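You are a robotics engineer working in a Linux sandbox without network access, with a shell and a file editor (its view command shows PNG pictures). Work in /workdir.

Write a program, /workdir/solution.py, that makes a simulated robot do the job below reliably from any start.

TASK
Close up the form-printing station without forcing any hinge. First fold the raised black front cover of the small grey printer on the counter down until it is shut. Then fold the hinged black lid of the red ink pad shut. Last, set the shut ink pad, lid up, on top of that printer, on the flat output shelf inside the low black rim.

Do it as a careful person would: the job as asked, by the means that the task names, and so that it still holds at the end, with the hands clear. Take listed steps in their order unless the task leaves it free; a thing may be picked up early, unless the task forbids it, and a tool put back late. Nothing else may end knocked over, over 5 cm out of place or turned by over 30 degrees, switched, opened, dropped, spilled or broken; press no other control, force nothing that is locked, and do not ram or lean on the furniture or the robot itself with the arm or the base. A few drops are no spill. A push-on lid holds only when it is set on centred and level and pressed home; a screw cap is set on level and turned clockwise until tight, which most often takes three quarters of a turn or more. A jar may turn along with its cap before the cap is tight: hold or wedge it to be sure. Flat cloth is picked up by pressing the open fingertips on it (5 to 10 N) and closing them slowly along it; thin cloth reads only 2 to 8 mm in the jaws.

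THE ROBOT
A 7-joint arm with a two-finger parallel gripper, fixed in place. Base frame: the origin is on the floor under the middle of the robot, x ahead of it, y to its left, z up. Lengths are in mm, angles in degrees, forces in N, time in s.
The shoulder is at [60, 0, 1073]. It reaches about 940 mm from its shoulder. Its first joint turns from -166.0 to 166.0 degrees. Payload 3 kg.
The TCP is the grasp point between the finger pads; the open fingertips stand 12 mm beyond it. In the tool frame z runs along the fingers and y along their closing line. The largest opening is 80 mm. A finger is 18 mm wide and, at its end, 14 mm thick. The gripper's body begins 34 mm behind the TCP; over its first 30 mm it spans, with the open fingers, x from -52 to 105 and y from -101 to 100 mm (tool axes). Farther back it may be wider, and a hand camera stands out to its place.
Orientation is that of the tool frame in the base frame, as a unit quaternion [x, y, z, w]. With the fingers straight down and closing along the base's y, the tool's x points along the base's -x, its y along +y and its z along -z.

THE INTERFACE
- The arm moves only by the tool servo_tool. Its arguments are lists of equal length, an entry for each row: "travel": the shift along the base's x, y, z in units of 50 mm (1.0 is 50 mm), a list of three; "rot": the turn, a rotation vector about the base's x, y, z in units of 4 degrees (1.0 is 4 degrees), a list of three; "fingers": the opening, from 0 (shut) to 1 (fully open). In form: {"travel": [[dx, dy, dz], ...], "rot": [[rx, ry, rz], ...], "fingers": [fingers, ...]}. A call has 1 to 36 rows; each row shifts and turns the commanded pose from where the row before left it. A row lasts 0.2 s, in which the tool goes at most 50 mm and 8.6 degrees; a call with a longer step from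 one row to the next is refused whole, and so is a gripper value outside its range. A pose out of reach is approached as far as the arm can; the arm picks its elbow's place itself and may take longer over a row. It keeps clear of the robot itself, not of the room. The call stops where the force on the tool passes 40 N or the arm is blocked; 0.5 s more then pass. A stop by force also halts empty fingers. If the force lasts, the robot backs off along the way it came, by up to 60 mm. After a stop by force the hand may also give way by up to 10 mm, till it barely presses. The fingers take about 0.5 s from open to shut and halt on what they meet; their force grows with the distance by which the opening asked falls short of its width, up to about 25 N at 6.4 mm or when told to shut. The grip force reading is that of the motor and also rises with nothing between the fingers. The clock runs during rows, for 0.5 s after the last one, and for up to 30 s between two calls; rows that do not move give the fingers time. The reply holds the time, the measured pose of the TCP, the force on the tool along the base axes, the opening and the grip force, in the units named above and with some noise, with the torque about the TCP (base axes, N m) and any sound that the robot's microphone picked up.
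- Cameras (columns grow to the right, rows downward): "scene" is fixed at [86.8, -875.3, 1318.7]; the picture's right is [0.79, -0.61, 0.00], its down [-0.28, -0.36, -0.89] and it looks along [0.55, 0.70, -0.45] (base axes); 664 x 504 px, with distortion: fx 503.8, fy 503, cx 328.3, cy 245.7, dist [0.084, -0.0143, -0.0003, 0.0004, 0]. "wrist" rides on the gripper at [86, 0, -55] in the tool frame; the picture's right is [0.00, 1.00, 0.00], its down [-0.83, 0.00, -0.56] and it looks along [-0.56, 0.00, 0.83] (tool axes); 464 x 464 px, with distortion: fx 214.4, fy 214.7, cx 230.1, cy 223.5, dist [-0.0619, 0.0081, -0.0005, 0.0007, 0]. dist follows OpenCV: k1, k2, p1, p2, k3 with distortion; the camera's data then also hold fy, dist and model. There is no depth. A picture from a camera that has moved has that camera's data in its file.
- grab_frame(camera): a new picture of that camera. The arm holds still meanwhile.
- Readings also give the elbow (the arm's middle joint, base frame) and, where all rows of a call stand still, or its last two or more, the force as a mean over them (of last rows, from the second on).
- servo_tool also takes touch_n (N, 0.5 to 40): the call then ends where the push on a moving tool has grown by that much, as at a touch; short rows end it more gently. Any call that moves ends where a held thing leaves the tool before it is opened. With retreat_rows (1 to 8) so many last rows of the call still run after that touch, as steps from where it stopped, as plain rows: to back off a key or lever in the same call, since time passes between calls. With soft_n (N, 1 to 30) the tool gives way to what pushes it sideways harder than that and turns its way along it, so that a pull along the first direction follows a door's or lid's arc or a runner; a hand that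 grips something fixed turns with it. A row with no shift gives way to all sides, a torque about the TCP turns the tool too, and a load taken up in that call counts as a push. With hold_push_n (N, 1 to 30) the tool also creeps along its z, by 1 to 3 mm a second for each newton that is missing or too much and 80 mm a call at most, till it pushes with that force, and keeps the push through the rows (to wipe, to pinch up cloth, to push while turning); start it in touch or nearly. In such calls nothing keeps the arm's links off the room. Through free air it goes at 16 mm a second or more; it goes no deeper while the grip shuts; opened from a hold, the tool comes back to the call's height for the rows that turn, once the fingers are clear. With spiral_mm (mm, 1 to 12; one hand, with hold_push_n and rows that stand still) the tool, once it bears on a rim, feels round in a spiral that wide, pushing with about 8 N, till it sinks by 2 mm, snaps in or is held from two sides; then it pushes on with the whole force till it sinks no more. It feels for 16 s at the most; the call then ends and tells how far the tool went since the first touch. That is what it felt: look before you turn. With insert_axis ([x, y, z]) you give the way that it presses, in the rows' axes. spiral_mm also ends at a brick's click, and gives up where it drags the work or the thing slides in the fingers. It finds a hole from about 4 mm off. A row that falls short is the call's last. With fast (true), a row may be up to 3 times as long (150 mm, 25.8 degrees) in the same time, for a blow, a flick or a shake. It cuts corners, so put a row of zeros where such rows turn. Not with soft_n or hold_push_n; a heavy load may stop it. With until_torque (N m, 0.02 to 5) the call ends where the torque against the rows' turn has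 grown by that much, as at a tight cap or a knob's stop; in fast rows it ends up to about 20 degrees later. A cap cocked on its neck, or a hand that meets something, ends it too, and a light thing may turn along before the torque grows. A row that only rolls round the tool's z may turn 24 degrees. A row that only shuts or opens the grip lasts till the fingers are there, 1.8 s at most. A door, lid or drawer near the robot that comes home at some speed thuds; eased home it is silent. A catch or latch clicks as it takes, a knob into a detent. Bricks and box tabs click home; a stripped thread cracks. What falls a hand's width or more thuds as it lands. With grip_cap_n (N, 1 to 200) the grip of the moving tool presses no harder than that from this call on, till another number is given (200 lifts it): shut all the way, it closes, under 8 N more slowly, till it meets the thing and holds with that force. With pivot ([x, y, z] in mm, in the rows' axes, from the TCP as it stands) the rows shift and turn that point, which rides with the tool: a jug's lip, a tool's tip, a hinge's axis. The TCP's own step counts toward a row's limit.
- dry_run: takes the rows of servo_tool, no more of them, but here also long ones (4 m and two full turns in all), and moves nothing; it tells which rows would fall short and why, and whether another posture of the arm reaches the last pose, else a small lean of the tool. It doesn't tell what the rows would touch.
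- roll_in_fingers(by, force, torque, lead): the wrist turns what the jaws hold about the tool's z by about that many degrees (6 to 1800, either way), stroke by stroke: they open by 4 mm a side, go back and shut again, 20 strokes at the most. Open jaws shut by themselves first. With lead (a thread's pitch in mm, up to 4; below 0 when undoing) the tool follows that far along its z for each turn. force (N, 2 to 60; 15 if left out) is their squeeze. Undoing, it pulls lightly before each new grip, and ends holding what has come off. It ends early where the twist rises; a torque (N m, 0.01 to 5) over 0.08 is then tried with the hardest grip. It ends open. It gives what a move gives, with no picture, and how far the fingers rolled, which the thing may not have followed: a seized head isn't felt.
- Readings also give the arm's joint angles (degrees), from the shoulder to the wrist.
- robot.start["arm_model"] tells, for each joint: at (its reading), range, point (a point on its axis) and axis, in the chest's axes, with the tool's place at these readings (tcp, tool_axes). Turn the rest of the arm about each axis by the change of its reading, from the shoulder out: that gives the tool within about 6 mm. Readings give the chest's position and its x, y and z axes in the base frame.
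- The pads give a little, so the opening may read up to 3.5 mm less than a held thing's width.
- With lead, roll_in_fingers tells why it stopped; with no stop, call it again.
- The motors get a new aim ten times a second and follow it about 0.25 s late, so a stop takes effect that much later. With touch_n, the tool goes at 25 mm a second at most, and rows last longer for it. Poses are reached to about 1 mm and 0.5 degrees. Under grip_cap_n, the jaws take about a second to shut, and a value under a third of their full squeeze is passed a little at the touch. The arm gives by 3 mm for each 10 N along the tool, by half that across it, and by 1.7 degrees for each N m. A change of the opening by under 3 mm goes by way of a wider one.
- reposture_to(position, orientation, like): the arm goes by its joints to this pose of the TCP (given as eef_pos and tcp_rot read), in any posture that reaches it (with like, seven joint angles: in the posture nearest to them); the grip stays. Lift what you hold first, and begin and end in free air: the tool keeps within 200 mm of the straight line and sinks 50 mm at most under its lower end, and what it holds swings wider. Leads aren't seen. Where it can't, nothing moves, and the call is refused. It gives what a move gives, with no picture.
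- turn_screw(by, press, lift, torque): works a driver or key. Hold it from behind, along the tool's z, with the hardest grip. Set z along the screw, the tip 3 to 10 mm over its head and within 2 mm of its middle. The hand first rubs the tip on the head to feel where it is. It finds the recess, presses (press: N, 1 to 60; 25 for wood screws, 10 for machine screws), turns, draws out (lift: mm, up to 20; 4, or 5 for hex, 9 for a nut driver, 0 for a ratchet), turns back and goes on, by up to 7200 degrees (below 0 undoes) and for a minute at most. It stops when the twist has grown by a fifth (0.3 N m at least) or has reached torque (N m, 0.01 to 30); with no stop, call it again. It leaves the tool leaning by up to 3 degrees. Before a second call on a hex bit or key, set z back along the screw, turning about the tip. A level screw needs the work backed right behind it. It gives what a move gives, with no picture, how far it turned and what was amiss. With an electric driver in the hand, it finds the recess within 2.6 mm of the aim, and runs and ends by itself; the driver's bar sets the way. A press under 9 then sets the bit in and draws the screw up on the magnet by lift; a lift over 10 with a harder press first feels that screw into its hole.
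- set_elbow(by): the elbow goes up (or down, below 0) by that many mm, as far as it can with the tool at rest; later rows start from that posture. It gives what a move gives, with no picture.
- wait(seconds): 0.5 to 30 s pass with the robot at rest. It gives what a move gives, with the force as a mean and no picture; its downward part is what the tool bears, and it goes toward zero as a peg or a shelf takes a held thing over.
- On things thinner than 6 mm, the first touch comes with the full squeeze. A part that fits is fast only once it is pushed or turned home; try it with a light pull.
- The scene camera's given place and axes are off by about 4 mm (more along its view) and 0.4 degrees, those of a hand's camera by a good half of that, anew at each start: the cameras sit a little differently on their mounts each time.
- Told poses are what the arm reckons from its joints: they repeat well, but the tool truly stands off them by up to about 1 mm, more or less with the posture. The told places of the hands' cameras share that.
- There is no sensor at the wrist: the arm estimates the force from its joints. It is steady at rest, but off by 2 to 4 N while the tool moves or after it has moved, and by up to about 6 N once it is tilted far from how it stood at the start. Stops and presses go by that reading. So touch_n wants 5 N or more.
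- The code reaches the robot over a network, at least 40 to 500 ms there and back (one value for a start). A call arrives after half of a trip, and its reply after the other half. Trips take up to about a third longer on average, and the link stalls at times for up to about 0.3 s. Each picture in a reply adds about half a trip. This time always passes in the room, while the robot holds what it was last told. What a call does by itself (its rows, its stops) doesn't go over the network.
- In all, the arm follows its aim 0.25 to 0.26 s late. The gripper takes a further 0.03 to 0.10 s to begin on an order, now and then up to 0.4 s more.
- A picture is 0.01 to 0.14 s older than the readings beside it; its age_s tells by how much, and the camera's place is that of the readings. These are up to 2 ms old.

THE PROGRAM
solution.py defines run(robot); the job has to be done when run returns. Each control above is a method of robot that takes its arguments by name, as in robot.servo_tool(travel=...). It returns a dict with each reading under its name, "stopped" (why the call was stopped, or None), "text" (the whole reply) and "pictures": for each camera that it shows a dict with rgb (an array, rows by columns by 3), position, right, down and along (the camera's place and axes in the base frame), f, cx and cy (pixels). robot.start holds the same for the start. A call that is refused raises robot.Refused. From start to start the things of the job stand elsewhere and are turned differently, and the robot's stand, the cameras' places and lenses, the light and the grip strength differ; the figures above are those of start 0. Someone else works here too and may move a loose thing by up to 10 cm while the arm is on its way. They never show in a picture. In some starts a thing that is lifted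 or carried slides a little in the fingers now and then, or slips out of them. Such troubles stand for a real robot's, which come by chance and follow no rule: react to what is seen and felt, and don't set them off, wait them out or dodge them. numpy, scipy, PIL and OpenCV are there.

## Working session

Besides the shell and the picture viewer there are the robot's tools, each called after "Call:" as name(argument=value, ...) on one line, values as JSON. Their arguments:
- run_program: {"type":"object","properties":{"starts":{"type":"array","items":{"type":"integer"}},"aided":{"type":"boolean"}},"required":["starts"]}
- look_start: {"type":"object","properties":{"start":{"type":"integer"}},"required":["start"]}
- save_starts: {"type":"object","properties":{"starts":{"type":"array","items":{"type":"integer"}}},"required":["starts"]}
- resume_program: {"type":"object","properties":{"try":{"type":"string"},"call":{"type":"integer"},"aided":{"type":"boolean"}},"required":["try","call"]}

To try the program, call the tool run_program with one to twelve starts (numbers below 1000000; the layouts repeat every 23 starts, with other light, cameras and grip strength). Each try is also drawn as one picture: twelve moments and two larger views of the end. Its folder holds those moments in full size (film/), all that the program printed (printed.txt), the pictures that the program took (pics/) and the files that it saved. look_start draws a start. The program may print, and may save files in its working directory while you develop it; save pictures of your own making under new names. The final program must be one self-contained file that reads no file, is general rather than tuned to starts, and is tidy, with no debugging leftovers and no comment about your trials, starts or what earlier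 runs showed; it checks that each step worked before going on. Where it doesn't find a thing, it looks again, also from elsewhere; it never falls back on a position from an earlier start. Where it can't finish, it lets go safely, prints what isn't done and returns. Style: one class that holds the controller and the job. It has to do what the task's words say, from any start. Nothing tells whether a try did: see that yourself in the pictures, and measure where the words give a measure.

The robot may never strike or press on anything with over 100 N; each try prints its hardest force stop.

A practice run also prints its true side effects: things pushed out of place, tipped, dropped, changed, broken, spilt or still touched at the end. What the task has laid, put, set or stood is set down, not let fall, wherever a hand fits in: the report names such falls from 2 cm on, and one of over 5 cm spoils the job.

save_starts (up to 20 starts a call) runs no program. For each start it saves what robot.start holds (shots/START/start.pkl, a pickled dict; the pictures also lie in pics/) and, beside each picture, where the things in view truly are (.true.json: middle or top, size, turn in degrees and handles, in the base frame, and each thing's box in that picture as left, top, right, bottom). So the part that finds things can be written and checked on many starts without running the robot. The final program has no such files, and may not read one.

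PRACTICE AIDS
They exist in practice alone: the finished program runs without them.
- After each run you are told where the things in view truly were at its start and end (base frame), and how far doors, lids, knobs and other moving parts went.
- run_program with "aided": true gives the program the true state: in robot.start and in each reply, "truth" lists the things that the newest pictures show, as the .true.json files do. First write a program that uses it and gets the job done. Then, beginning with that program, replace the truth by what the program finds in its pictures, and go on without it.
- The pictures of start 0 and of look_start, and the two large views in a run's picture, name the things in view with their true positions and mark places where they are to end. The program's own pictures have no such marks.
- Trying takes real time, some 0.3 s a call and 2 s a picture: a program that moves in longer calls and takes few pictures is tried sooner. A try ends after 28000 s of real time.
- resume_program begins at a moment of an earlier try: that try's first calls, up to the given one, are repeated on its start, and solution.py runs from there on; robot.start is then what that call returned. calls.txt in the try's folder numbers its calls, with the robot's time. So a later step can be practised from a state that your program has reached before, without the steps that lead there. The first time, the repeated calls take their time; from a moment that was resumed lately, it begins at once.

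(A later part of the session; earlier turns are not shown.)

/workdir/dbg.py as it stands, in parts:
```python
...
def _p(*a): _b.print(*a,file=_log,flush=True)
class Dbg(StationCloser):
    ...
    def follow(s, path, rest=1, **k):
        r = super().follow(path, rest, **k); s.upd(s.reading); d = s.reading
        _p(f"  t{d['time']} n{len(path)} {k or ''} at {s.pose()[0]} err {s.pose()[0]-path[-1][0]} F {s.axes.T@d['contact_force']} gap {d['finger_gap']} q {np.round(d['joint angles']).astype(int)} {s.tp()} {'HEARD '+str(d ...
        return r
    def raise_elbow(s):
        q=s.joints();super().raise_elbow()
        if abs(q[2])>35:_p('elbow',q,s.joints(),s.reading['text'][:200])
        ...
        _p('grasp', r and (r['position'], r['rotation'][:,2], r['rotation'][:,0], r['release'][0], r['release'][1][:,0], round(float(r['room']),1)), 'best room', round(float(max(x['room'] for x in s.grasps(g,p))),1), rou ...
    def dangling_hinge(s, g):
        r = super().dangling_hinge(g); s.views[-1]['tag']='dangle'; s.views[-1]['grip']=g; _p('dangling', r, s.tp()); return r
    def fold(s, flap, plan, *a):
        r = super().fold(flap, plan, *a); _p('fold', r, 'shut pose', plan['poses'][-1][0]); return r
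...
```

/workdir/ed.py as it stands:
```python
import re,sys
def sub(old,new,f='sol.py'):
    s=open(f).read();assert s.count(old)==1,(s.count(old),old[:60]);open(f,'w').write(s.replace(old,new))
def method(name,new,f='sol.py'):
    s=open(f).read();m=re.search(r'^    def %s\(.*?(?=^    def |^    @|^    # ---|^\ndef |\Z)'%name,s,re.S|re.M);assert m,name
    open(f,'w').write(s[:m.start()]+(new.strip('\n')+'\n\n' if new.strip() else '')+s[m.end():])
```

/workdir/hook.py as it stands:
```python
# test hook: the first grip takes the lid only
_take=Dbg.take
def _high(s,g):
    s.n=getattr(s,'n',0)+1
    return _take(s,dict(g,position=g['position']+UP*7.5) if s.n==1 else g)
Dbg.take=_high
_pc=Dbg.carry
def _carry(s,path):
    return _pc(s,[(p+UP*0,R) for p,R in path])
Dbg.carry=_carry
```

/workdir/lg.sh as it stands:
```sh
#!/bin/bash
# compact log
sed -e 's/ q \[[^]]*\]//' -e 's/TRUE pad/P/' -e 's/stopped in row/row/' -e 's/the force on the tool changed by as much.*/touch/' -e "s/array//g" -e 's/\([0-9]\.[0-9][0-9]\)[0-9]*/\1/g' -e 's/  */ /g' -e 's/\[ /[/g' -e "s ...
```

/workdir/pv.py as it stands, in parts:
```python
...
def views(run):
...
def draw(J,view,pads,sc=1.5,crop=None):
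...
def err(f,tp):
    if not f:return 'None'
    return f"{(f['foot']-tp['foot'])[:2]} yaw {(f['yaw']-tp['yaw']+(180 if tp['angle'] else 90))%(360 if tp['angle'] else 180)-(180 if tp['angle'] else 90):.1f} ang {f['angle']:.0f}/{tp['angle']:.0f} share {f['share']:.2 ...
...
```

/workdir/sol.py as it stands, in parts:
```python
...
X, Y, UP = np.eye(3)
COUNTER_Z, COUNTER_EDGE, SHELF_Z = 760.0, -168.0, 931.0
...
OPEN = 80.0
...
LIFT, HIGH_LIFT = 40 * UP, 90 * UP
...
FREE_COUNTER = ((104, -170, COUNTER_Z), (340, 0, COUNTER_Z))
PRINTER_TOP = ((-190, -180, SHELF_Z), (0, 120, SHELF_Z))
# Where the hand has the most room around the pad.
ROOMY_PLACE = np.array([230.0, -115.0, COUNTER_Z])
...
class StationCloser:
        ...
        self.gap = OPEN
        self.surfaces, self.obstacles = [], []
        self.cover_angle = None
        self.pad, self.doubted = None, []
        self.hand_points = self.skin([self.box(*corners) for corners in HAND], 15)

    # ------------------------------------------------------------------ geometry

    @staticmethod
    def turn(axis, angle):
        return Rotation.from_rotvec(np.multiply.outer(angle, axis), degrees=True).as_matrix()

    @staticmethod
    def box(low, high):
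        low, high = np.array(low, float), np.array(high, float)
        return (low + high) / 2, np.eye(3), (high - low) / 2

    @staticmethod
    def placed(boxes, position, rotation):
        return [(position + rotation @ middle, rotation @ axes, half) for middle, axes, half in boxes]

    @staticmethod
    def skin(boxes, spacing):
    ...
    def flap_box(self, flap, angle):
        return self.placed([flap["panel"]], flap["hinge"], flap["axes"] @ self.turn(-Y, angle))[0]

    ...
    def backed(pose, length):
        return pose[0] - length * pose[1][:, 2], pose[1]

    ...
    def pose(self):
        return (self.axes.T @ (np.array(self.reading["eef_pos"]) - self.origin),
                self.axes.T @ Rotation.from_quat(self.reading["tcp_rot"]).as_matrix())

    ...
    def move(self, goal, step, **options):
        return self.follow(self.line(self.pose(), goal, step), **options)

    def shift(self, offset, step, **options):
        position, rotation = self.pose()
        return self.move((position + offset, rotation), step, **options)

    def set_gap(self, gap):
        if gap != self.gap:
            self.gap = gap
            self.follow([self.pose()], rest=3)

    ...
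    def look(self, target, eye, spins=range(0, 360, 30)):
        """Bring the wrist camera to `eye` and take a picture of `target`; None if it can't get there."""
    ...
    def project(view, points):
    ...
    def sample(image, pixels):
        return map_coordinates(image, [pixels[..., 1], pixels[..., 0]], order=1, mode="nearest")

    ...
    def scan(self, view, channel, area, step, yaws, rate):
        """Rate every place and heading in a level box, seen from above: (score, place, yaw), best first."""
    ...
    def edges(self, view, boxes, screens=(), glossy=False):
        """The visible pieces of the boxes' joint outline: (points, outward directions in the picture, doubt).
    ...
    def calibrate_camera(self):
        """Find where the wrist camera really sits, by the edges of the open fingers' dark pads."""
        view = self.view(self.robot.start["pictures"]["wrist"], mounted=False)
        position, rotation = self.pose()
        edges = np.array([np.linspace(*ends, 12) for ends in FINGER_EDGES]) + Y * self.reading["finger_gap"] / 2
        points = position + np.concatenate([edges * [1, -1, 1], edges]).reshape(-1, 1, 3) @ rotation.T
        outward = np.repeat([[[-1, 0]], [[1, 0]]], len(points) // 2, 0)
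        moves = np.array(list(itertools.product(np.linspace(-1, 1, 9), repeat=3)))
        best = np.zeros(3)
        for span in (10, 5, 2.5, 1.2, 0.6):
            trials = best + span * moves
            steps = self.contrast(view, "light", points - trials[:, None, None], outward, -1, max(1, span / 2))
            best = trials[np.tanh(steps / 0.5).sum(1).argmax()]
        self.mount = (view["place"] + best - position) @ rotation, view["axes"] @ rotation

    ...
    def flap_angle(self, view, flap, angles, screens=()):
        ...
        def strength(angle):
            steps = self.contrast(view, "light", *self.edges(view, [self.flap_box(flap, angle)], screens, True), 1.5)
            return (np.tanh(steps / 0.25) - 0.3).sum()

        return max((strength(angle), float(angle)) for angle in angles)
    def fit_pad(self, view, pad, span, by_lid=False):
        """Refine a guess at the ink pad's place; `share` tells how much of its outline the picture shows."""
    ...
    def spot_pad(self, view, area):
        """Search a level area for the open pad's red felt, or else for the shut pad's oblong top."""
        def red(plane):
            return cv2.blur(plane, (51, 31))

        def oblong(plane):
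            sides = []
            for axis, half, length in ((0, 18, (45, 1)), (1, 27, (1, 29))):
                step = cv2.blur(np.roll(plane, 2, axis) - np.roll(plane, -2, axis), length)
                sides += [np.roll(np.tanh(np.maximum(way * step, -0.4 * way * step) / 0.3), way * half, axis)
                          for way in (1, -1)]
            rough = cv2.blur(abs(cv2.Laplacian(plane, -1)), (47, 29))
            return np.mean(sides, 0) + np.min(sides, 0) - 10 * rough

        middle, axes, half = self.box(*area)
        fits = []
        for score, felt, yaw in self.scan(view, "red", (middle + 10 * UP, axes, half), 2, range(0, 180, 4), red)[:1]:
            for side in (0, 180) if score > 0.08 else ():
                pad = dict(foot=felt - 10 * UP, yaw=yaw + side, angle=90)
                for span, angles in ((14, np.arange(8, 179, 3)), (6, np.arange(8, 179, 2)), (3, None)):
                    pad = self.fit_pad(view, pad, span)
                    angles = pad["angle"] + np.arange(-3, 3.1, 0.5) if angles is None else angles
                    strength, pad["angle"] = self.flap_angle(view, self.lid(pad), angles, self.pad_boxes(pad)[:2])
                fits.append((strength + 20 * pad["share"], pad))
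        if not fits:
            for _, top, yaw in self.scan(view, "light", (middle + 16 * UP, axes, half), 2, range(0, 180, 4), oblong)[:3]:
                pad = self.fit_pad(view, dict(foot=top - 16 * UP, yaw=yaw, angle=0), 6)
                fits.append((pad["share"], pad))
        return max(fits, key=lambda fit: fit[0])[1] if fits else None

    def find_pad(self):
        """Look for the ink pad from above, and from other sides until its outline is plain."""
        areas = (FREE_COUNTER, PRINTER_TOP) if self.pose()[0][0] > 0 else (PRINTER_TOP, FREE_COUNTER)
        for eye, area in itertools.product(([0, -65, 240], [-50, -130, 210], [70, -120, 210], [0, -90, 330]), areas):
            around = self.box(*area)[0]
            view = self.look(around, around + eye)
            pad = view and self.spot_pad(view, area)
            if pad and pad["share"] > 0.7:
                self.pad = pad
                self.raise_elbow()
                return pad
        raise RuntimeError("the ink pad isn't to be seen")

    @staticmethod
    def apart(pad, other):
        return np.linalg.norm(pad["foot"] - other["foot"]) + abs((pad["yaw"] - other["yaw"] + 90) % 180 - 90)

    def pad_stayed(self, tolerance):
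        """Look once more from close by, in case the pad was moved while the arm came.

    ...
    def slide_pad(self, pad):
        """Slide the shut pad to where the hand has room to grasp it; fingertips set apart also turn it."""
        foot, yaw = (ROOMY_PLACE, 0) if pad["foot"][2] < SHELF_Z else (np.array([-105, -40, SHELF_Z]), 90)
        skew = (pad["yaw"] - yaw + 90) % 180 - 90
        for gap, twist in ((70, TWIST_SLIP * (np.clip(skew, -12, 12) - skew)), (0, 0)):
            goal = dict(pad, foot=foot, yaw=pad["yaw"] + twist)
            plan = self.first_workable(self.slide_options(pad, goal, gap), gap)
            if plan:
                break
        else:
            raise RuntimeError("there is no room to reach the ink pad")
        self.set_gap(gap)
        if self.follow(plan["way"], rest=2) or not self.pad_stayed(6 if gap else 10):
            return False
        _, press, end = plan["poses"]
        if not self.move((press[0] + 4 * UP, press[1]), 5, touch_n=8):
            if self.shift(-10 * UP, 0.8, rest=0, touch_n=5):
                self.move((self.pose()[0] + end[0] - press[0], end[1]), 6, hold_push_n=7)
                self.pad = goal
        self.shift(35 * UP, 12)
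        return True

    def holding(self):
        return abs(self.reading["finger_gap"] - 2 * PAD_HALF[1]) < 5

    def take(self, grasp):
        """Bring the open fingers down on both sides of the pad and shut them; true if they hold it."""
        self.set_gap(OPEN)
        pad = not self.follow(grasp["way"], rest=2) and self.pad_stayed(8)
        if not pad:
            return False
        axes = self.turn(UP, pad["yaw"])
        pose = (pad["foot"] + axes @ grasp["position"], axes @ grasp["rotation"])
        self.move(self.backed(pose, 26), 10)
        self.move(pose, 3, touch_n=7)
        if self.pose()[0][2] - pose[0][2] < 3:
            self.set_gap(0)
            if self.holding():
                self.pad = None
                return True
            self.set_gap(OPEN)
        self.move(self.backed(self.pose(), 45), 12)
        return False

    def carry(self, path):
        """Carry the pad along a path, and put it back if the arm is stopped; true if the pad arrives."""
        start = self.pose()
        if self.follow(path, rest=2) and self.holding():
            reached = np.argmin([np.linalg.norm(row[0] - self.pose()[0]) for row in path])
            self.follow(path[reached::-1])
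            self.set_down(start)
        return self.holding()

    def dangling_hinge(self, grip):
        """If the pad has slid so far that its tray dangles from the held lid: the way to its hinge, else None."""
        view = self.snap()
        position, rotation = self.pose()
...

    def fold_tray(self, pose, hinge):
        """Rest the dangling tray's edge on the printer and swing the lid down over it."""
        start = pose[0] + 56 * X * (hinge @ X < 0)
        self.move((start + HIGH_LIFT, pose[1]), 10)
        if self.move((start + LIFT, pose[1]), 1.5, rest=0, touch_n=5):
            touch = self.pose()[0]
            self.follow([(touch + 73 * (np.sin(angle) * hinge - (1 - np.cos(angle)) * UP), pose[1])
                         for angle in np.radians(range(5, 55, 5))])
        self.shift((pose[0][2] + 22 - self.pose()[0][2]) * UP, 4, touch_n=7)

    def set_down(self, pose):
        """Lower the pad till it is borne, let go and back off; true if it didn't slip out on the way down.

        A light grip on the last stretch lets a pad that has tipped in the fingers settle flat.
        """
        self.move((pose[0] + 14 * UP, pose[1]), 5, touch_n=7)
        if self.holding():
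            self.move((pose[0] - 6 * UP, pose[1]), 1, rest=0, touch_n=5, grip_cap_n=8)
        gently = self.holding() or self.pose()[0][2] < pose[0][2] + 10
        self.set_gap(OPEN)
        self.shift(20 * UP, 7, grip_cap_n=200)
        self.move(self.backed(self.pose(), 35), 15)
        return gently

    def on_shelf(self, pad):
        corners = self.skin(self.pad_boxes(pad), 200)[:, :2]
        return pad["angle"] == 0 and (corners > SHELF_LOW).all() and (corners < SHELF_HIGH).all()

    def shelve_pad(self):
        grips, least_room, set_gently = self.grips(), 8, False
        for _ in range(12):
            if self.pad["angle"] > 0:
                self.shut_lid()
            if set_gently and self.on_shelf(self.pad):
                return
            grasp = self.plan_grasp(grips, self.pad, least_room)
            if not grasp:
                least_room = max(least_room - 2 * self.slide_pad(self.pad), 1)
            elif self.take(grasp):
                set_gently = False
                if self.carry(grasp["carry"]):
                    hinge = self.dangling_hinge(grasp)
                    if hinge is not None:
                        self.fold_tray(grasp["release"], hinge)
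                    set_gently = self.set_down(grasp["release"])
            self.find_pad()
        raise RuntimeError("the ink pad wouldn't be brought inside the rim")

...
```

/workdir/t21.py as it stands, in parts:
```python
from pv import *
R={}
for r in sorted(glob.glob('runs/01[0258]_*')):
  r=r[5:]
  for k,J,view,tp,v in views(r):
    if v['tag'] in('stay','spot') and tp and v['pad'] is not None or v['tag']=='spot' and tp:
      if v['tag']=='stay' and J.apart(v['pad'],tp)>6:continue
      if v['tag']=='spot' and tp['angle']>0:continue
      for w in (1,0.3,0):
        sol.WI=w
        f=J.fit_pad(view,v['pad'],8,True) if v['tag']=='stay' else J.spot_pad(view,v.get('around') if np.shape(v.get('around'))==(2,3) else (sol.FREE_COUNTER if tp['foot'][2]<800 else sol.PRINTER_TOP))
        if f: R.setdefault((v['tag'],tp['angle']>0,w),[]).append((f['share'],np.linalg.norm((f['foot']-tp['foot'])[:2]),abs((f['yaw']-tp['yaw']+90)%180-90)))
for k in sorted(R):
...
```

```bash
cd /workdir && for r in 1 22 17; do echo "== $r"; ./lg.sh 019_start$r 220 | sed -n '/^grasp (/,$p' | sed -E 's/ F \[[^]]*\]//; s/ cov -?0\.0//' | cut -c1-165 | head -n 34; done
```

```text
== 1
grasp (([0. , 0. , 15.6]), ([0.5, 0. , -0.9]), ([0.9, 0. , 0.5]), ([-127. , -48. , 946.6]), ([0. , 0.9, 0.5]), 18.0) best room 18.0 0.4 s
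 t76.3 n1 at [277.6 -160.2 916.8] gap 80.0 P [229. -117.5 766. ] yaw 9 tilt 0 lid -0.0 
 t84.2 n34 at [208.4 -120.4 814.9] gap 80.0 P [229. -117.5 766. ] yaw 9 tilt 0 lid -0.0 
stayed True {foot: ([228.3, -117.3, 760. ]), yaw: 8.83, angle: 0, share: 0.95} P [229. -117.5 766. ] yaw 9 tilt 0 lid -0.0
 t85.8 n2 at [215.3 -119.5 805.8] gap 80.0 P [229. -117.5 766. ] yaw 9 tilt 0 lid -0.0 
 t88.4 n9 {touch_n: 7} at [227.6 -117.3 782.7] gap 80.0 P [229. -117.5 766. ] yaw 9 tilt 0 lid -0.0 
 t90.0 n1 at [227.7 -117.3 782.9] gap 71.6 P [229. -117.5 766. ] yaw 9 tilt 0 lid -0.0 
 t100.1 n42 at [-126.9 -48.7 1036.6] gap 71.6 P [-127. -46.9 1019. ] yaw 90 tilt 0 lid 0.1 
dangling None P [-127. -46.9 1019. ] yaw 90 tilt 0 lid 0.1
 t104.4 n16 {touch_n: 7} at [-126.7 -48.4 961.3] gap 71.6 P [-127. -46.9 944. ] yaw 90 tilt 0 lid 0.2 
 t107.5 n21 {touch_n: 5, grip_cap_n: 8} at [-127.1 -48. 953.8] gap 71.8 P [-127. -46.9 937. ] yaw 90 tilt 0 lid 0.1 STOP row 12: touch
 t108.9 n1 at [-127.1 -48. 953.8] gap 80.0 P [-127. -46.9 937. ] yaw 90 tilt 0 lid 0.0 
 t110.3 n3 {grip_cap_n: 200} at [-126.8 -48.7 973.9] gap 80.0 P [-127. -46.9 937. ] yaw 90 tilt 0 lid 0.0 
 t111.8 n3 at [-127.5 -66.1 1004.1] gap 80.0 P [-127. -46.9 937. ] yaw 90 tilt 0 lid 0.0 
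 t113.8 n5 at [-94.7 -137.6 1079. ] gap 80.0 P [-127. -46.9 937. ] yaw 90 tilt 0 lid 0.0 
spot_pad {foot: ([-126.6, -47.9, 931. ]), yaw: 90.22, angle: 0, share: 1.0} P [-127. -46.9 937. ] yaw 90 tilt 0 lid 0.0
== 22
grasp (([0. , 0. , 13.7]), ([-0.1, 0. , -1. ]), ([-1. , 0. , 0.1]), ([-127. , -25. , 944.7]), ([-0. , -1. , 0.1]), 16.4) best room 17.5 0.3 s
 t134.7 n1 at [278.4 -161.4 916.3] gap 79.9 P [229.9 -113.1 766. ] yaw 178 tilt 0 lid -0.0 
 t142.4 n33 at [224.8 -115. 817.5] gap 79.9 P [229.9 -113.1 766. ] yaw 178 tilt 0 lid -0.0 
stayed True {foot: ([231.1, -113. , 760. ]), yaw: 178.11, angle: 0, share: 0.81} P [229.9 -113.1 766. ] yaw 178 tilt 0 lid -0.0
 t143.9 n2 at [228.8 -113. 806.8] gap 79.9 P [229.9 -113.1 766. ] yaw 178 tilt 0 lid -0.0 
 t146.6 n9 {touch_n: 7} at [230.6 -113. 781.9] gap 79.9 P [229.9 -113.1 766. ] yaw 178 tilt 0 lid -0.0 
 t148.3 n1 at [230.6 -112.9 782. ] gap 71.5 P [229.9 -113.1 766. ] yaw 178 tilt 0 lid 0.0 
 t160.0 n50 at [-125. -26.3 1033.7] gap 71.5 P [-145.2 -24.4 983. ] yaw 90 tilt 60 lid 61.0 
dangling [-1. -0. 0.] P [-145.2 -24.4 983. ] yaw 90 tilt 60 lid 61.0
 t162.3 n6 at [-71.5 -24.1 1035.9] gap 71.5 P [-91.2 -22.3 985. ] yaw 90 tilt 60 lid 61.1 
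 t166.6 n35 {touch_n: 5} at [-71.9 -23.7 1014.9] gap 71.5 P [-90.2 -22.3 965. ] yaw 90 tilt 58 lid 58.2 STOP row 17: touch
 t169.4 n10 at [-127.2 -24.5 988.6] gap 71.5 P [-131.2 -22.4 952. ] yaw 90 tilt 26 lid 27.3 
 t171.4 n6 {touch_n: 7} at [-127.4 -24.4 966.3] gap 71.5 P [-127.2 -22.4 941. ] yaw 90 tilt 7 lid 8.1 
 t172.7 n2 {touch_n: 7} at [-126.5 -24.4 959.1] gap 71.5 P [-126.2 -22.4 938. ] yaw 90 tilt 1 lid 2.4 
 t174.1 n21 {touch_n: 5, grip_cap_n: 8} at [-126.7 -24.4 957.1] gap 71.5 P [-126.2 -22.4 937. ] yaw 90 tilt 0 lid 0.5 HEARD thud STOP row 4: touch
 t175.8 n1 at [-126.7 -24.4 957. ] gap 79.9 P [-126.2 -22.4 937. ] yaw 90 tilt 0 lid 0.5 
 t177.2 n3 {grip_cap_n: 200} at [-126.9 -25.1 977.3] gap 79.9 P [-126.2 -22.4 937. ] yaw 90 tilt 0 lid 0.5 
 t178.7 n3 at [-127.2 -22. 1011.9] gap 79.9 P [-126.2 -22.4 937. ] yaw 90 tilt 0 lid 0.5 
 t181.0 n6 at [-62.1 -20.3 1110.6] gap 79.9 P [-126.2 -22.4 937. ] yaw 90 tilt 0 lid 0.5 
spot_pad {foot: ([-128.2, 71.2, 931. ]), yaw: 0.52, angle: 0, share: 0.63} P [-126.2 -22.4 937. ] yaw 90 tilt 0 lid 0.5
 t186.6 n18 at [277.7 -161.6 915.4] gap 79.9 P [-126.2 -22.4 937. ] yaw 90 tilt 0 lid 0.5 
spot_pad {foot: ([167.7, -109.7, 760. ]), yaw: 89.79, angle: 0, share: 0.45} P [-126.2 -22.4 937. ] yaw 90 tilt 0 lid 0.5
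 t198.6 n46 at [-127.5 -175.3 1042. ] gap 79.9 P [-126.2 -22.4 937. ] yaw 90 tilt 0 lid 0.5 
spot_pad {foot: ([-128.1, -22.1, 931. ]), yaw: 90.30, angle: 0, share: 1.0} P [-126.2 -22.4 937. ] yaw 90 tilt 0 lid 0.5
elbow [114.8 29.5 -80.9 126.9 -36.1 19.8 -107.1] [104.7 17. -68.6 124.4 -57.4 28.5 -93.6] time: 200.8
eef_pos: [575.3, 353.2, 1041.3]
tcp_rot: [0.90, 0.01, 0.41, 0.10]
contact_force: [-2.7, 0.7, -1.8]
moment: [-0.37, -0.36, 0.01]
finger_gap: 79.9
finger_force: 0.1
joint angles: [104.7,
== 17
grasp (([0. , 0. , 15.7]), ([-0.6, 0. , -0.8]), ([-0.8, 0. , 0.6]), ([-127. , 0. , 946.7]), ([-0. , 0.8, 0.6]), 22.7) best room 34.3 9.6 s
 t94.0 n1 at [166.3 -161.2 916.3] gap 80.1 P [199.3 -134.5 766. ] yaw 1 tilt 0 lid -0.0 
 t101.8 n33 at [224.3 -132.5 814. ] gap 80.1 P [199.3 -134.5 766. ] yaw 1 tilt 0 lid -0.0 
stayed True {foot: ([198.6, -134.3, 760. ]), yaw: 0.73, angle: 0, share: 0.85} P [199.3 -134.5 766. ] yaw 1 tilt 0 lid -0.0
 t103.5 n2 at [213.1 -134.7 804.7] gap 80.1 P [199.3 -134.5 766. ] yaw 1 tilt 0 lid -0.0 
 t106.2 n9 {touch_n: 7} at [198.8 -133.8 782.7] gap 80.1 P [199.3 -134.5 766. ] yaw 1 tilt 0 lid -0.0 
 t107.9 n1 at [198.9 -133.8 782.7] gap 71.4 P [199.3 -133.5 766. ] yaw 1 tilt 0 lid -0.0 
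 t128.7 n92 at [-127.5 -0.7 1034. ] gap 71.4 P [-88.6 -1.3 982. ] yaw -90 tilt 90 lid 90.3 
dangling None P [-88.6 -1.3 982. ] yaw -90 tilt 90 lid 90.3
 t130.9 n15 {touch_n: 7} at [-127. -0.2 1018.8] gap 71.4 P [-88.6 -0.3 967. ] yaw -90 tilt 90 lid 90.0 STOP row 6: touch
 t132.7 n79 {touch_n: 5, grip_cap_n: 8} at [-127.2 -0.2 1017.9] gap 71.8 P [-88.6 -1.3 967. ] yaw -90 tilt 90 lid 89.3 STOP row 6: touch
 t134.3 n1 at [-127.2 -0.3 1018.2] gap 80.1 P [-90.6 -1.3 967. ] yaw -90 tilt 93 lid 88.0 
 t135.8 n3 {grip_cap_n: 200} at [-127.1 -0.2 1037.4] gap 80.1 P [-105.6 -0.3 958. ] yaw -90 tilt 135 lid 89.5 
 t137.3 n3 at [-127.6 -20.5 1066.7] gap 80.1 P [-105.6 -0.3 958. ] yaw -90 tilt 135 lid 89.5 
 t139.6 n6 at [-94.4 -137.4 1077.9] gap 80.1 P [-105.6 -0.3 958. ] yaw -90 tilt 135 lid 89.5 
spot_pad {foot: ([-128.3, -92.6, 931. ]), yaw: 180.17, angle: 0, share: 0.65} P [-105.6 -0.3 958. ] yaw -90 tilt 135 lid 89.5
 t144.4 n14 at [220.8 -192. 908.4] gap 80.1 P [-105.6 -0.3 958. ] yaw -90 tilt 135 lid 89.5 
spot_pad {foot: ([166.4, -108.1, 760. ]), yaw: 89.85, angle: 0, share: 0.45} P [-105.6 -0.3 958. ] yaw -90 tilt 135 lid 89.5
 t149.2 n14 at [-126.1 -174.8 1042.6] gap 80.1 P [-105.6 -0.3 958. ] yaw -90 tilt 135 lid 89.5 
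spot_pad {foot: ([-140. , -87.6, 931. ]), yaw: 0.17, angle: 0, share: 0.68} P [-105.6 -0.3 958. ] yaw -90 tilt 135 lid 89.5
 t154.5 n16 at [190. -230.9 871.4] gap 80.1 P [-105.6 -0.3 958. ] yaw -90 tilt 135 lid 89.5 
spot_pad {foot: ([164.1, -115.3, 760. ]), yaw: 90.11, angle: 0, share: 0.5} P [-105.6 -0.3 958. ] yaw -90 tilt 135 lid 89.5
 t158.5 n11 at [-19.9 -159. 1040.1] gap 80.1 P [-105.6 -0.3 958. ] yaw -90 tilt 135 lid 89.5 
spot_pad {foot: ([-128.7, -97. , 931. ]), yaw: 179.31, angle: 0, share: 0.5} P [-105.6 -0.3 958. ] yaw -90 tilt 135 lid 89.5
 t163.1 n12 at [235.6 -220.5 887.4] gap 80.1 P [-105.6 -0.3 958. ] yaw -90 tilt 135 lid 89.5 
spot_pad {foot: ([173.6, -108.9, 760. ]), yaw: 90.32, angle: 0, share: 0.5} P [-105.6 -0.3 958. ] yaw -90 tilt 135 lid 89.5
 t168.5 n17 at [-127.5 -152.9 1169.9] gap 80.1 P [-105.6 -0.3 958. ] yaw -90 tilt 135 lid 89.5 
spot_pad {foot: ([-108.1, 1.1, 931. ]), yaw: 90.75, angle: 0, share: 0.59} P [-105.6 -0.3 958. ] yaw -90 tilt 135 lid 89.5
 t173.2 n14 at [189.7 -208.8 999.6] gap 80.1 P [-105.6 -0.3 958. ] yaw -90 tilt 135 lid 89.5 
spot_pad {foot: ([184.4, -127.8, 760. ]), yaw: 180.01, angle: 0, share: 0.5} P [-105.6 -0.3 958. ] yaw -90 tilt 135 lid 89.5
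```

```bash
cd /workdir && cat > t20.py <<'E'
from pv import *
from PIL import Image
ims=[]
for k,J,view,tp,v in views('019_start22'):
    if v['tag']=='spot' and tp['foot'][2]>900 and v['around'][0][2]>900:
        f=v['fit'];t=J.fit_pad(view,dict(tp,angle=0),6);print(err(f,tp),'|',err(t,tp))
        ims.append(draw(J,view,[(f,(255,0,0)),(dict(tp,angle=0),(0,255,0))],1.4))
Image.fromarray(np.hstack(ims)).save('v/held.png')
E
python t20.py; ./lg.sh 019_start22 220 | sed -n '/^fold True/,/^grasp (/p' | grep -E "spot|stay|plan|fold|grasp|hold_push" | cut -c1-170
```

```text
[-2.1 93.6] yaw -89.5 ang 0/0 share 0.64 | [-0.8 -0.7] yaw 0.1 ang 0/0 share 0.86
[-2.   0.2] yaw 0.3 ang 0/0 share 1.00 | [-2.   0.2] yaw 0.3 ang 0/0 share 1.00
fold True shut pose [46.4 -114.1 872.9]
spot_pad {foot: ([215.7, -122.6, 760. ]), yaw: 160.29, angle: 105.0, share: 1.0} P [215.9 -123.1 766. ] yaw 160 tilt 0 lid 105.1 cov -0.0
plan {room: 9.86, how: (0, 30, ([0., 0.]), ([-0., -12.]), 14)} 2.0 s
stayed True {foot: ([215.8, -123. , 760. ]), yaw: 160.42, angle: 105.0, share: 0.90} P [215.9 -123.1 766. ] yaw 160 tilt 0 lid 105.1 cov -0.0
stayed False {foot: ([211.2, -118.6, 760. ]), yaw: 165.09, angle: 105.0, share: 0.15} P [207.8 -56.1 766. ] yaw 172 tilt 0 lid 105.2 cov -0.0
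fold False shut pose [223.6 -102.6 791.1]
spot_pad {foot: ([208.6, -54.1, 760. ]), yaw: 352.34, angle: 5.0, share: 0.4} P [207.8 -56.1 766. ] yaw 172 tilt 0 lid 105.2 cov -0.0
spot_pad {foot: ([-128., -135., 931.]), yaw: -0.11, angle: 0, share: 0.44} P [207.8 -56.1 766. ] yaw 172 tilt 0 lid 105.2 cov -0.0
spot_pad {foot: ([208.2, -55.2, 760. ]), yaw: 171.80, angle: 105.0, share: 0.53} P [207.8 -56.1 766. ] yaw 172 tilt 0 lid 105.2 cov -0.0
spot_pad {foot: ([24.8, -86.5, 931. ]), yaw: -7.30, angle: 170.5, share: 0.27} P [207.8 -56.1 766. ] yaw 172 tilt 0 lid 105.2 cov -0.0
spot_pad {foot: ([207.4, -55.3, 760. ]), yaw: 171.95, angle: 104.5, share: 0.73} P [207.8 -56.1 766. ] yaw 172 tilt 0 lid 105.2 cov -0.0
plan {room: 7.49, how: (-30, 300, ([0., 0.]), ([-0., -35.]), 14)} 2.2 s
stayed True {foot: ([207.5, -55.8, 760. ]), yaw: 171.31, angle: 104.5, share: 0.85} P [207.8 -56.1 766. ] yaw 172 tilt 0 lid 105.2 cov -0.0
stayed True {foot: ([206.8, -58.3, 760. ]), yaw: 173.12, angle: 104.5, share: 0.6} P [207.8 -56.1 766. ] yaw 172 tilt 0 lid 105.2 cov -0.0
fold True shut pose [240. -45.1 793.9]
spot_pad {foot: ([212.2, -47. , 760. ]), yaw: 177.84, angle: 0, share: 0.72} P [211.8 -50.1 766. ] yaw 177 tilt 0 lid -0.0 cov -0.0
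grasp None best room -48.3 0.0 s
plan None 0.0 s
plan {worth: 3.66} 0.2 s
stayed True {foot: ([212. , -49.1, 760. ]), yaw: 177.61, angle: 0, share: 0.8} P [211.8 -50.1 766. ] yaw 177 tilt 0 lid -0.0 cov -0.0
 t125.9 n12 {hold_push_n: 7} at [221.9 -114.9 790.2] F [1.2 3.3 15.2] gap 0.0 P [229.9 -111.1 766. ] yaw 178 tilt 0 lid -0.0 cov -0.0 
spot_pad {foot: ([229.3, -113.7, 760. ]), yaw: 178.14, angle: 0, share: 0.95} P [229.9 -113.1 766. ] yaw 178 tilt 0 lid -0.0 cov -0.0
grasp (([0. , 0. , 13.7]), ([-0.1, 0. , -1. ]), ([-1. , 0. , 0.1]), ([-127. , -25. , 944.7]), ([-0. , -1. , 0.1]), 16.4) best room 17.5 0.3 s
```

View /workdir/v/held.png

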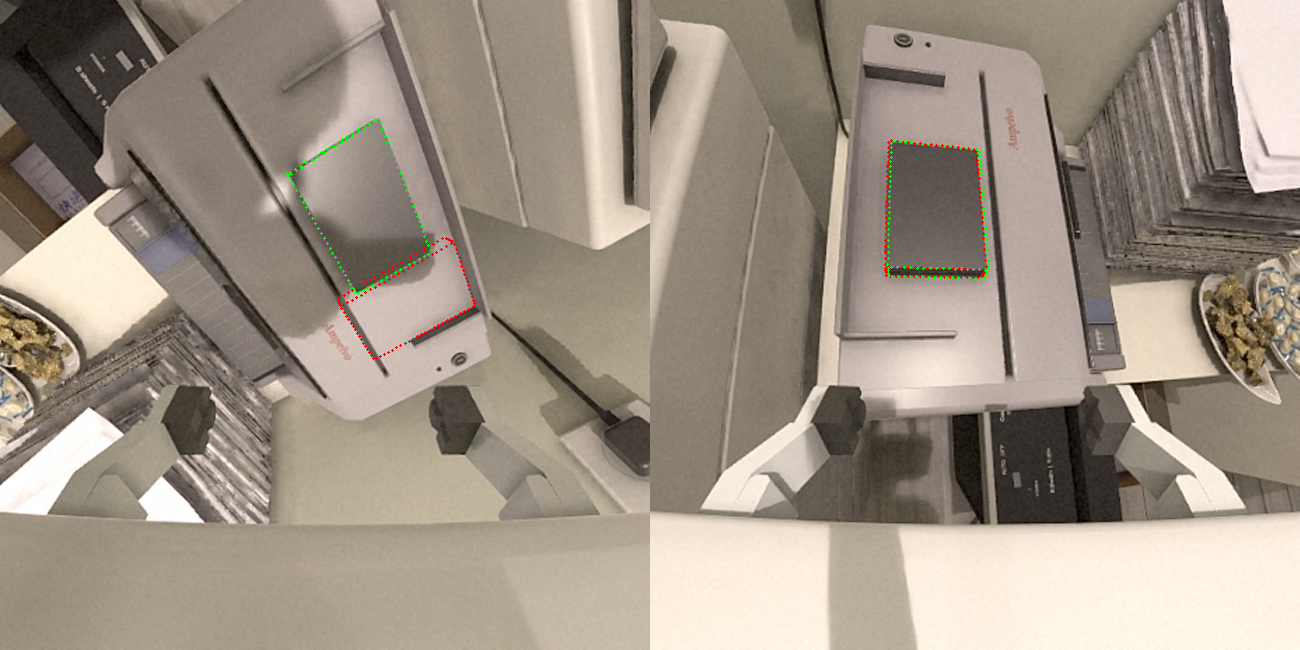

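```bash
cd /workdir && export OMP_NUM_THREADS=1 OPENBLAS_NUM_THREADS=1 && cat > t22.py <<'E'
from pv import *
good=[];bad=[]
for r in sorted(glob.glob('runs/0*/views.pkl')):
  r=r.split('/')[1]
  if int(r[:3])<10:continue
  for k,J,view,tp,v in views(r):
    if v['tag']=='spot' and tp and np.shape(v.get('around'))==(2,3):
        J.cover_angle=0;J.pad=None;J.heading=0
        f=J.spot_pad(view,v['around'])
        if not f: continue
        ok=J.apart(f,tp)<8 and abs(f['angle']-tp['angle'])<8 and (tp['angle']<3 or abs((f['yaw']-tp['yaw']+180)%360-180)<9)
        (good if ok else bad).append((round(f['share'],2),r[2:].replace('start',''),k,'open' if f['angle'] else 'shut',round(np.linalg.norm((f['foot']-tp['foot'])[:2]),1)))
print(len(good),sorted(good)[:12]);print(sorted(g[4] for g in good)[-6:]);print(len(bad),sorted(bad)[::-1][:12])
E
time python t22.py; sed -n '/def align/,/finding things/p' sol.py
```

```text
87 [(0.53, '9_22', 6, 'open', 1.0), (0.73, '9_22', 8, 'open', 0.9), (0.73, '9_22', 11, 'shut', 3.1), (0.85, '0_5', 4, 'shut', 3.5), (0.85, '2_36', 6, 'shut', 0.8), (0.85, '9_17', 4, 'shut', 1.0), (0.86, '1_12', 4, 'shut', 1.3), (0.9, '2_27', 4, 'shut', 1.6), (0.9, '2_30', 11, 'shut', 1.3), (0.9, '2_32', 6, 'shut', 0.5), (0.9, '8_6', 6, 'shut', 0.4), (0.91, '2_33', 9, 'shut', 1.9)]
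[2.5, 2.6, 2.7, 3.1, 3.1, 3.5]
19 [(0.68, '9_17', 9, 'shut', 93.8), (0.65, '9_17', 7, 'shut', 95.0), (0.64, '9_22', 16, 'shut', 93.6), (0.64, '2_27', 9, 'shut', 345.2), (0.59, '9_17', 13, 'shut', 2.8), (0.5, '9_17', 14, 'shut', 316.8), (0.5, '9_17', 12, 'shut', 299.6), (0.5, '9_17', 11, 'shut', 99.3), (0.5, '9_17', 10, 'shut', 293.3), (0.5, '2_27', 8, 'shut', 226.2), (0.45, '9_22', 17, 'shut', 306.6), (0.45, '9_17', 8, 'shut', 292.6)]
    def align(self, view, outlines, pivot, span, turn_span, least):
        """Shift and turn outlines, level, onto the picture's edges: (shift, turn, share that fits).

        The share is out of the pieces in sight, but out of no fewer than `least`.
        """
        if sum(len(outline[1]) for outline in outlines) < 4:
            return np.zeros(3), 0.0, 0.0
        moves = np.array(list(itertools.product(np.linspace(-1, 1, 7), repeat=3))) * [span, span, turn_span]
        pixel = np.linalg.norm(pivot - view["place"]) / view["f"]
        plain = np.hstack([outline[3] for outline in outlines]) < 1
        best = np.zeros(3)
        for scale in (1, 0.5, 0.25, 0.1, 0.04):
            trials = best + moves * scale
            turns = self.turn(-UP, trials[:, 2])[:, None]
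            pivots = pivot + (trials * [1, 1, 0])[:, None, None]
            reach = max(1.3, 0.3 * span * scale / pixel)
            steps = np.hstack([self.contrast(view, channel, (points - pivot) @ turns + pivots, *rest, reach)
                               for channel, points, *rest in outlines])
            index = np.tanh(steps[:, plain] / 0.5).sum(1).argmax()
            best = trials[index]
        return best * [1, 1, 0], best[2], float((steps[index, plain] > 0.1).sum() / max(plain.sum(), least))

    # ------------------------------------------------------------------ finding things
real	1m50.739s
user	1m45.307s
sys	0m1.163s
```

```bash
cd /workdir && export OMP_NUM_THREADS=1 OPENBLAS_NUM_THREADS=1 && python - <<'E'
from ed import *
method('contrast','''
    def contrast(self, view, channel, points, normals, reach):
        """How much darker, or redder, the picture is just inside each piece of edge than just outside."""
        pixels = self.project(view, points)
        outside, inside = (self.sample(view[channel], pixels + side * reach * normals).mean(-1) for side in (1, -1))
        return outside - inside if channel == "light" else inside - outside
''')
method('align','''
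    def align(self, view, outlines, pivot, span, turn_span, least):
        """Shift and turn outlines, level, onto the picture's edges: (shift, turn, share that fits).

        The share is out of the pieces in sight, but out of no fewer than `least`.
        """
        doubts = np.hstack([outline[3] for outline in outlines])
        outer = doubts < 1
        if outer.sum() < 4:
            return np.zeros(3), 0.0, 0.0
        moves = np.array(list(itertools.product(np.linspace(-1, 1, 7), repeat=3))) * [span, span, turn_span]
        pixel = np.linalg.norm(pivot - view["place"]) / view["f"]
        best = np.zeros(3)
        for scale in (1, 0.5, 0.25, 0.1, 0.04):
            trials = best + moves * scale
            turns = self.turn(-UP, trials[:, 2])[:, None]
            pivots = pivot + (trials * [1, 1, 0])[:, None, None]
            reach = max(1.3, 0.3 * span * scale / pixel)
            steps = np.hstack([self.contrast(view, channel, (points - pivot) @ turns + pivots, normals, reach)
                               for channel, points, normals, _ in outlines])
            index = np.tanh(np.maximum(steps, -doubts * steps)[:, outer] / 0.5).sum(1).argmax()
            best = trials[index]
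        fitting = (steps[index] > 0.1) + np.maximum(doubts, 0) * (steps[index] < -0.2)
        return best * [1, 1, 0], best[2], float(fitting[outer].sum() / max(outer.sum(), least))
''')
sub("outward, -1, max(1, span / 2))","outward, max(1, span / 2))")
sub('''            steps = self.contrast(view, "light", *self.edges(view, [self.flap_box(flap, angle)], screens, True), 1.5)
            return (np.tanh(steps / 0.25) - 0.3).sum()
''','''            points, normals, doubts = self.edges(view, [self.flap_box(flap, angle)], screens, True)
            steps = self.contrast(view, "light", points, normals, 1.5)
            return (np.tanh(np.maximum(steps, -doubts * steps) / 0.25) - 0.3).sum()
''')
sub('''                fits.append((strength + 20 * pad["share"], pad))
''','''                fits.append((strength + 20 * pad["share"], self.fit_pad(view, pad, 3, by_lid=True)))
''')
sub('''            for _, top, yaw in self.scan(view, "light", (middle + 16 * UP, axes, half), 2, range(0, 180, 4), oblong)[:3]:
                pad = self.fit_pad(view, dict(foot=top - 16 * UP, yaw=yaw, angle=0), 6)
''','''            tops = self.scan(view, "light", (middle + 16 * UP, axes, half), 2, range(0, 180, 4), oblong)
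            for _, top, yaw in tops[:3]:
                pad = self.fit_pad(view, dict(foot=top - 16 * UP, yaw=yaw, angle=0), 6)
''')
method('find_pad','''
    def find_pad(self):
        """Look for the ink pad from above, and from other sides until its outline is plain.

        A shut pad looks alike from both sides, so its hinge is taken to have stayed on the side where it was.
        """
        areas = (FREE_COUNTER, PRINTER_TOP) if self.pose()[0][0] > 0 else (PRINTER_TOP, FREE_COUNTER)
        for eyes, area in itertools.product(zip(COUNTER_EYES, PRINTER_EYES), areas):
            around = self.box(*area)[0]
            view = self.look(around, around + eyes[area == PRINTER_TOP])
            pad = view and self.spot_pad(view, area)
            if pad and pad["share"] > 0.65:
                if self.pad and pad["angle"] == 0:
                    pad["yaw"] = self.pad["yaw"] + self.skew(pad["yaw"] - self.pad["yaw"])
                self.pad = pad
                self.raise_elbow()
                return pad
        raise RuntimeError("the ink pad isn't to be seen")
''')
sub('''    @staticmethod
    def apart(pad, other):
        return np.linalg.norm(pad["foot"] - other["foot"]) + abs((pad["yaw"] - other["yaw"] + 90) % 180 - 90)
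''','''    def apart(self, pad, other):
        return np.linalg.norm(pad["foot"] - other["foot"]) + abs(self.skew(pad["yaw"] - other["yaw"]))
''')
sub('''    @staticmethod
    def box(low, high):''','''    @staticmethod
    def skew(angle):
        """The angle as the least turn between two oblongs."""
        return (angle + 90) % 180 - 90

    @staticmethod
    def box(low, high):''')
sub('''skew = (pad["yaw"] - yaw + 90) % 180 - 90''','''skew = self.skew(pad["yaw"] - yaw)''')
sub("# Where the hand has the most room","""# Where the camera goes to look at them, from their middles; it looks aslant at the printer, whose top glares.
COUNTER_EYES = ((0, -65, 240), (-50, -130, 210), (70, -120, 210), (0, -90, 330), (-70, -30, 220))
PRINTER_EYES = ((0, -130, 210), (70, -120, 210), (0, -65, 240), (0, -90, 330), (-50, -130, 210))
# Where the hand has the most room""")
method('dangling_hinge','')
sub('''            if self.holding():
                self.pad = None
                return True
''','''            if self.holding():
                return True
''')
method('carry','''
    def carry(self, path):
        """Carry the pad along a path, and put it back if the arm is stopped; true if the pad arrives."""
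        start = self.pose()
        if self.follow(path, rest=2) and self.holding():
            reached = np.argmin([np.linalg.norm(row[0] - self.pose()[0]) for row in path])
            self.follow(path[reached::-1])
            self.set_down(start)
        turned = self.pose()[1] @ start[1].T
        self.pad["yaw"] += np.degrees(np.arctan2(turned[1, 0], turned[0, 0]))
        return self.holding()
''')
method('fold_tray','''
    def fold_tray(self, pose):
        """Rest the edge of a tray that dangles from the held lid on the surface, and swing the lid down over it."""
        hinge = self.turn(UP, self.pad["yaw"]) @ Y
        start = pose[0] + 56 * X * (hinge @ X < 0)
        self.move((pose[0] + HIGH_LIFT, pose[1]), 10)
        self.move((start + HIGH_LIFT, pose[1]), 10)
        if self.move((start + LIFT, pose[1]), 1.5, rest=0, touch_n=5):
            touch = self.pose()[0]
            self.follow([(touch + 73 * (np.sin(angle) * hinge - (1 - np.cos(angle)) * UP), pose[1])
                         for angle in np.radians(range(5, 55, 5))])
        self.shift((pose[0][2] + 22 - self.pose()[0][2]) * UP, 4, touch_n=7)
''')
method('set_down','''
    def set_down(self, pose):
        """Lower the pad till it is borne, let go and back off; true if it didn't slip out on the way down.

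        A touch high up means that the pad has slid so far in the fingers that its tray hangs open.
        A light grip on the last stretch lets a pad that has tipped in the fingers settle flat.
        """
        for _ in range(3):
            self.move((pose[0] + 14 * UP, pose[1]), 5, touch_n=7)
            if not self.holding() or self.pose()[0][2] < pose[0][2] + 40:
                break
            self.fold_tray(pose)
        if self.holding():
            self.move((pose[0] - 6 * UP, pose[1]), 1, rest=0, touch_n=5, grip_cap_n=8)
        gently = self.holding() or self.pose()[0][2] < pose[0][2] + 10
        self.pad["foot"] = pose[0] * [1, 1, 0] + UP * (SHELF_Z if pose[0][2] > SHELF_Z else COUNTER_Z)
        self.set_gap(OPEN)
        self.shift(20 * UP, 7, grip_cap_n=200)
        self.move(self.backed(self.pose(), 35), 15)
        return gently
''')
sub('''                set_gently = False
                if self.carry(grasp["carry"]):
                    hinge = self.dangling_hinge(grasp)
                    if hinge is not None:
                        self.fold_tray(grasp["release"], hinge)
                    set_gently = self.set_down(grasp["release"])
''','''                set_gently = self.carry(grasp["carry"]) and self.set_down(grasp["release"])
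''')
s=open('dbg.py').read();i=s.index("    def dangling_hinge");j=s.index("    def fold(s, flap")
open('dbg.py','w').write(s[:i]+"    def fold_tray(s, p):\n        _p('dangling', s.pad['yaw'], s.tp()); super().fold_tray(p)\n"+s[j:])
E
python t22.py > a.txt & sed -i 's/for w in (1,0.3,0)/for w in (0,)/; s/01\[0258\]/01[02589]/; s/if v\[.tag.\]==.spot. and tp\[.angle.\]>0:continue/if v["tag"]=="spot":continue/' t21.py; python t21.py; wait; cat a.txt
```

```text
('stay', False, 0) 41 share [0.5 0.6 0.6 0.6 0.7] 0.83 err [2.4 2.5 2.6 2.6] 1.32 yaw [0.7 0.9 1. ]
('stay', True, 0) 50 share [0.5 0.6 0.6 0.6 0.6] 0.8 err [2.7 2.9 4.8 5.5] 1.22 yaw [1.2 1.3 1.5]
87 [(0.68, '2_36', 6, 'shut', 0.8), (0.68, '9_17', 4, 'shut', 1.0), (0.7, '2_32', 6, 'shut', 0.5), (0.73, '9_22', 11, 'shut', 3.1), (0.75, '2_33', 6, 'shut', 0.5), (0.78, '9_22', 8, 'open', 0.7), (0.8, '2_30', 11, 'shut', 1.3), (0.84, '2_30', 7, 'shut', 1.8), (0.85, '0_5', 4, 'shut', 3.5), (0.85, '2_27', 4, 'shut', 1.6), (0.85, '2_30', 9, 'shut', 2.3), (0.85, '2_36', 4, 'shut', 1.4)]
[2.4, 2.4, 2.5, 3.1, 3.1, 3.5]
19 [(0.62, '9_22', 4, 'open', 1.6), (0.61, '9_17', 9, 'shut', 92.5), (0.61, '2_27', 9, 'shut', 345.2), (0.59, '9_17', 13, 'shut', 2.8), (0.43, '9_22', 16, 'shut', 93.6), (0.42, '9_17', 7, 'shut', 95.0), (0.36, '9_17', 11, 'shut', 99.3), (0.35, '9_22', 7, 'open', 185.8), (0.33, '9_22', 5, 'shut', 344.9), (0.32, '2_27', 11, 'shut', 466.7), (0.25, '9_17', 14, 'shut', 316.8), (0.25, '9_17', 12, 'shut', 299.6)]
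```

```bash
cd /workdir && sed -i 's/pad\["share"\] > 0.65/pad["share"] > 0.7/' sol.py && cat sol.py dbg.py hook.py > solution.py
```

```text
(no output)
```

Call:
run_program(starts=[17,21], aided=true)

```text
start 17: the program ran to its end; ended at 144 s after 42 calls; force stops 0; side effects: none; picture: runs/020_start17/film.png
truly, at the start (base frame, mm): printer cover middle [320.0, -752.0, 937.0], turned to 80.0 degrees (shut 0.0, open 135.0); ink pad lid middle [175.0, -676.0, 802.0], turned to 105.1 degrees (shut 0.0, open 178.0); ink pad middle [176.0, -624.0, 766.0], turned 179.0 degrees; printer output shelf top [510.0, -750.0, 931.0], turned 180.0 degrees; copy key middle [770.0, -310.0, 986.0], slid to -0.0 (shut 0.0, open 2.0)
truly, at the end (base frame, mm): printer cover middle [348.0, -752.0, 871.0], turned to -0.0 degrees (shut 0.0, open 135.0); ink pad lid middle [500.0, -701.0, 945.0], turned to -0.0 degrees (shut 0.0, open 178.0); ink pad middle [500.0, -701.0, 937.0], turned 91.0 degrees; printer output shelf top [510.0, -750.0, 931.0], turned 180.0 degrees; form printer middle [411.0, -763.0, 857.0], turned 180.0 degrees; paper guide middle [292.0, -674.0, 813.0], slid to 0.0 (shut 0.0, open 34.0); print key middle [530.0, -930.0, 932.0], slid to -0.0 (shut 0.0, open 2.0); form printer plug middle [615.0, -994.0, 1060.0], turned 180.0 degrees; wad of forms middle [86.0, -869.0, 1014.0], turned 180.0 degrees
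truly, parts that move: printer cover turns from 0 (shut) to 135 (open) degrees: 80 at the start, -0 to 80 on the way, -0 at the end; ink pad lid turns from 0 (shut) to 178 (open) degrees: 105.1 at the start, -0 to 105.1 on the way, -0 at the end; copy key slides from 0 (shut) to 2 (open) mm: -0 at the start, -0 to -0 on the way, -0 at the end; paper guide slides from 0 (shut) to 34 (open) mm: 0 at the start, 0 to 0 on the way, 0 at the end; printer power switch turns from -12 (shut) to 12 (open) degrees: -12 at the start, -12 to -12 on the way, -12 at the end; print key slides from 0 (shut) to 2 (open) mm: -0 at the start, -0 to -0 on the way, -0 at the end; copier lid turns from 0 (shut) to 80 (open) degrees: -0 at the start, -0 to -0 on the way, -0 at the end
Done: the cover and the ink pad are shut, and the pad lies on the output shelf.

start 21: the program ran to its end; ended at 163 s after 45 calls; force stops 0; side effects: none; picture: runs/020_start21/film.png
truly, at the start (base frame, mm): printer cover middle [802.0, 270.0, 937.0], turned to 80.0 degrees (shut 0.0, open 135.0); ink pad lid middle [620.0, 120.0, 802.0], turned to 105.1 degrees (shut 0.0, open 178.0); ink pad middle [672.0, 120.0, 766.0], turned 90.0 degrees; printer output shelf top [800.0, 460.0, 931.0], turned -90.0 degrees
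truly, at the end (base frame, mm): printer cover middle [802.0, 298.0, 871.0], turned to -0.0 degrees (shut 0.0, open 135.0); ink pad lid middle [804.0, 452.0, 945.0], turned to 0.8 degrees (shut 0.0, open 178.0); ink pad middle [804.0, 452.0, 937.0], turned 0.0 degrees; printer output shelf top [800.0, 460.0, 931.0], turned -90.0 degrees; form printer middle [813.0, 361.0, 857.0], turned -90.0 degrees; paper guide middle [724.0, 243.0, 813.0], slid to 0.0 (shut 0.0, open 34.0); printer power switch middle [636.0, 235.0, 789.0], turned to -12.0 degrees (shut -12.0, open 12.0); print key middle [980.0, 480.0, 932.0], slid to -0.0 (shut 0.0, open 2.0); form printer plug middle [1044.0, 565.0, 1060.0], turned -90.0 degrees
truly, parts that move: printer cover turns from 0 (shut) to 135 (open) degrees: 80 at the start, -0 to 80 on the way, -0 at the end; ink pad lid turns from 0 (shut) to 178 (open) degrees: 105.1 at the start, -0 to 105.1 on the way, 0.8 at the end; paper guide slides from 0 (shut) to 34 (open) mm: 0 at the start, 0 to 0 on the way, 0 at the end; printer power switch turns from -12 (shut) to 12 (open) degrees: -12 at the start, -12 to -12 on the way, -12 at the end; print key slides from 0 (shut) to 2 (open) mm: -0 at the start, -0 to -0 on the way, -0 at the end; copy key slides from 0 (shut) to 2 (open) mm: -0 at the start, -0 to -0 on the way, -0 at the end
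Done: the cover and the ink pad are shut, and the pad lies on the output shelf.
```

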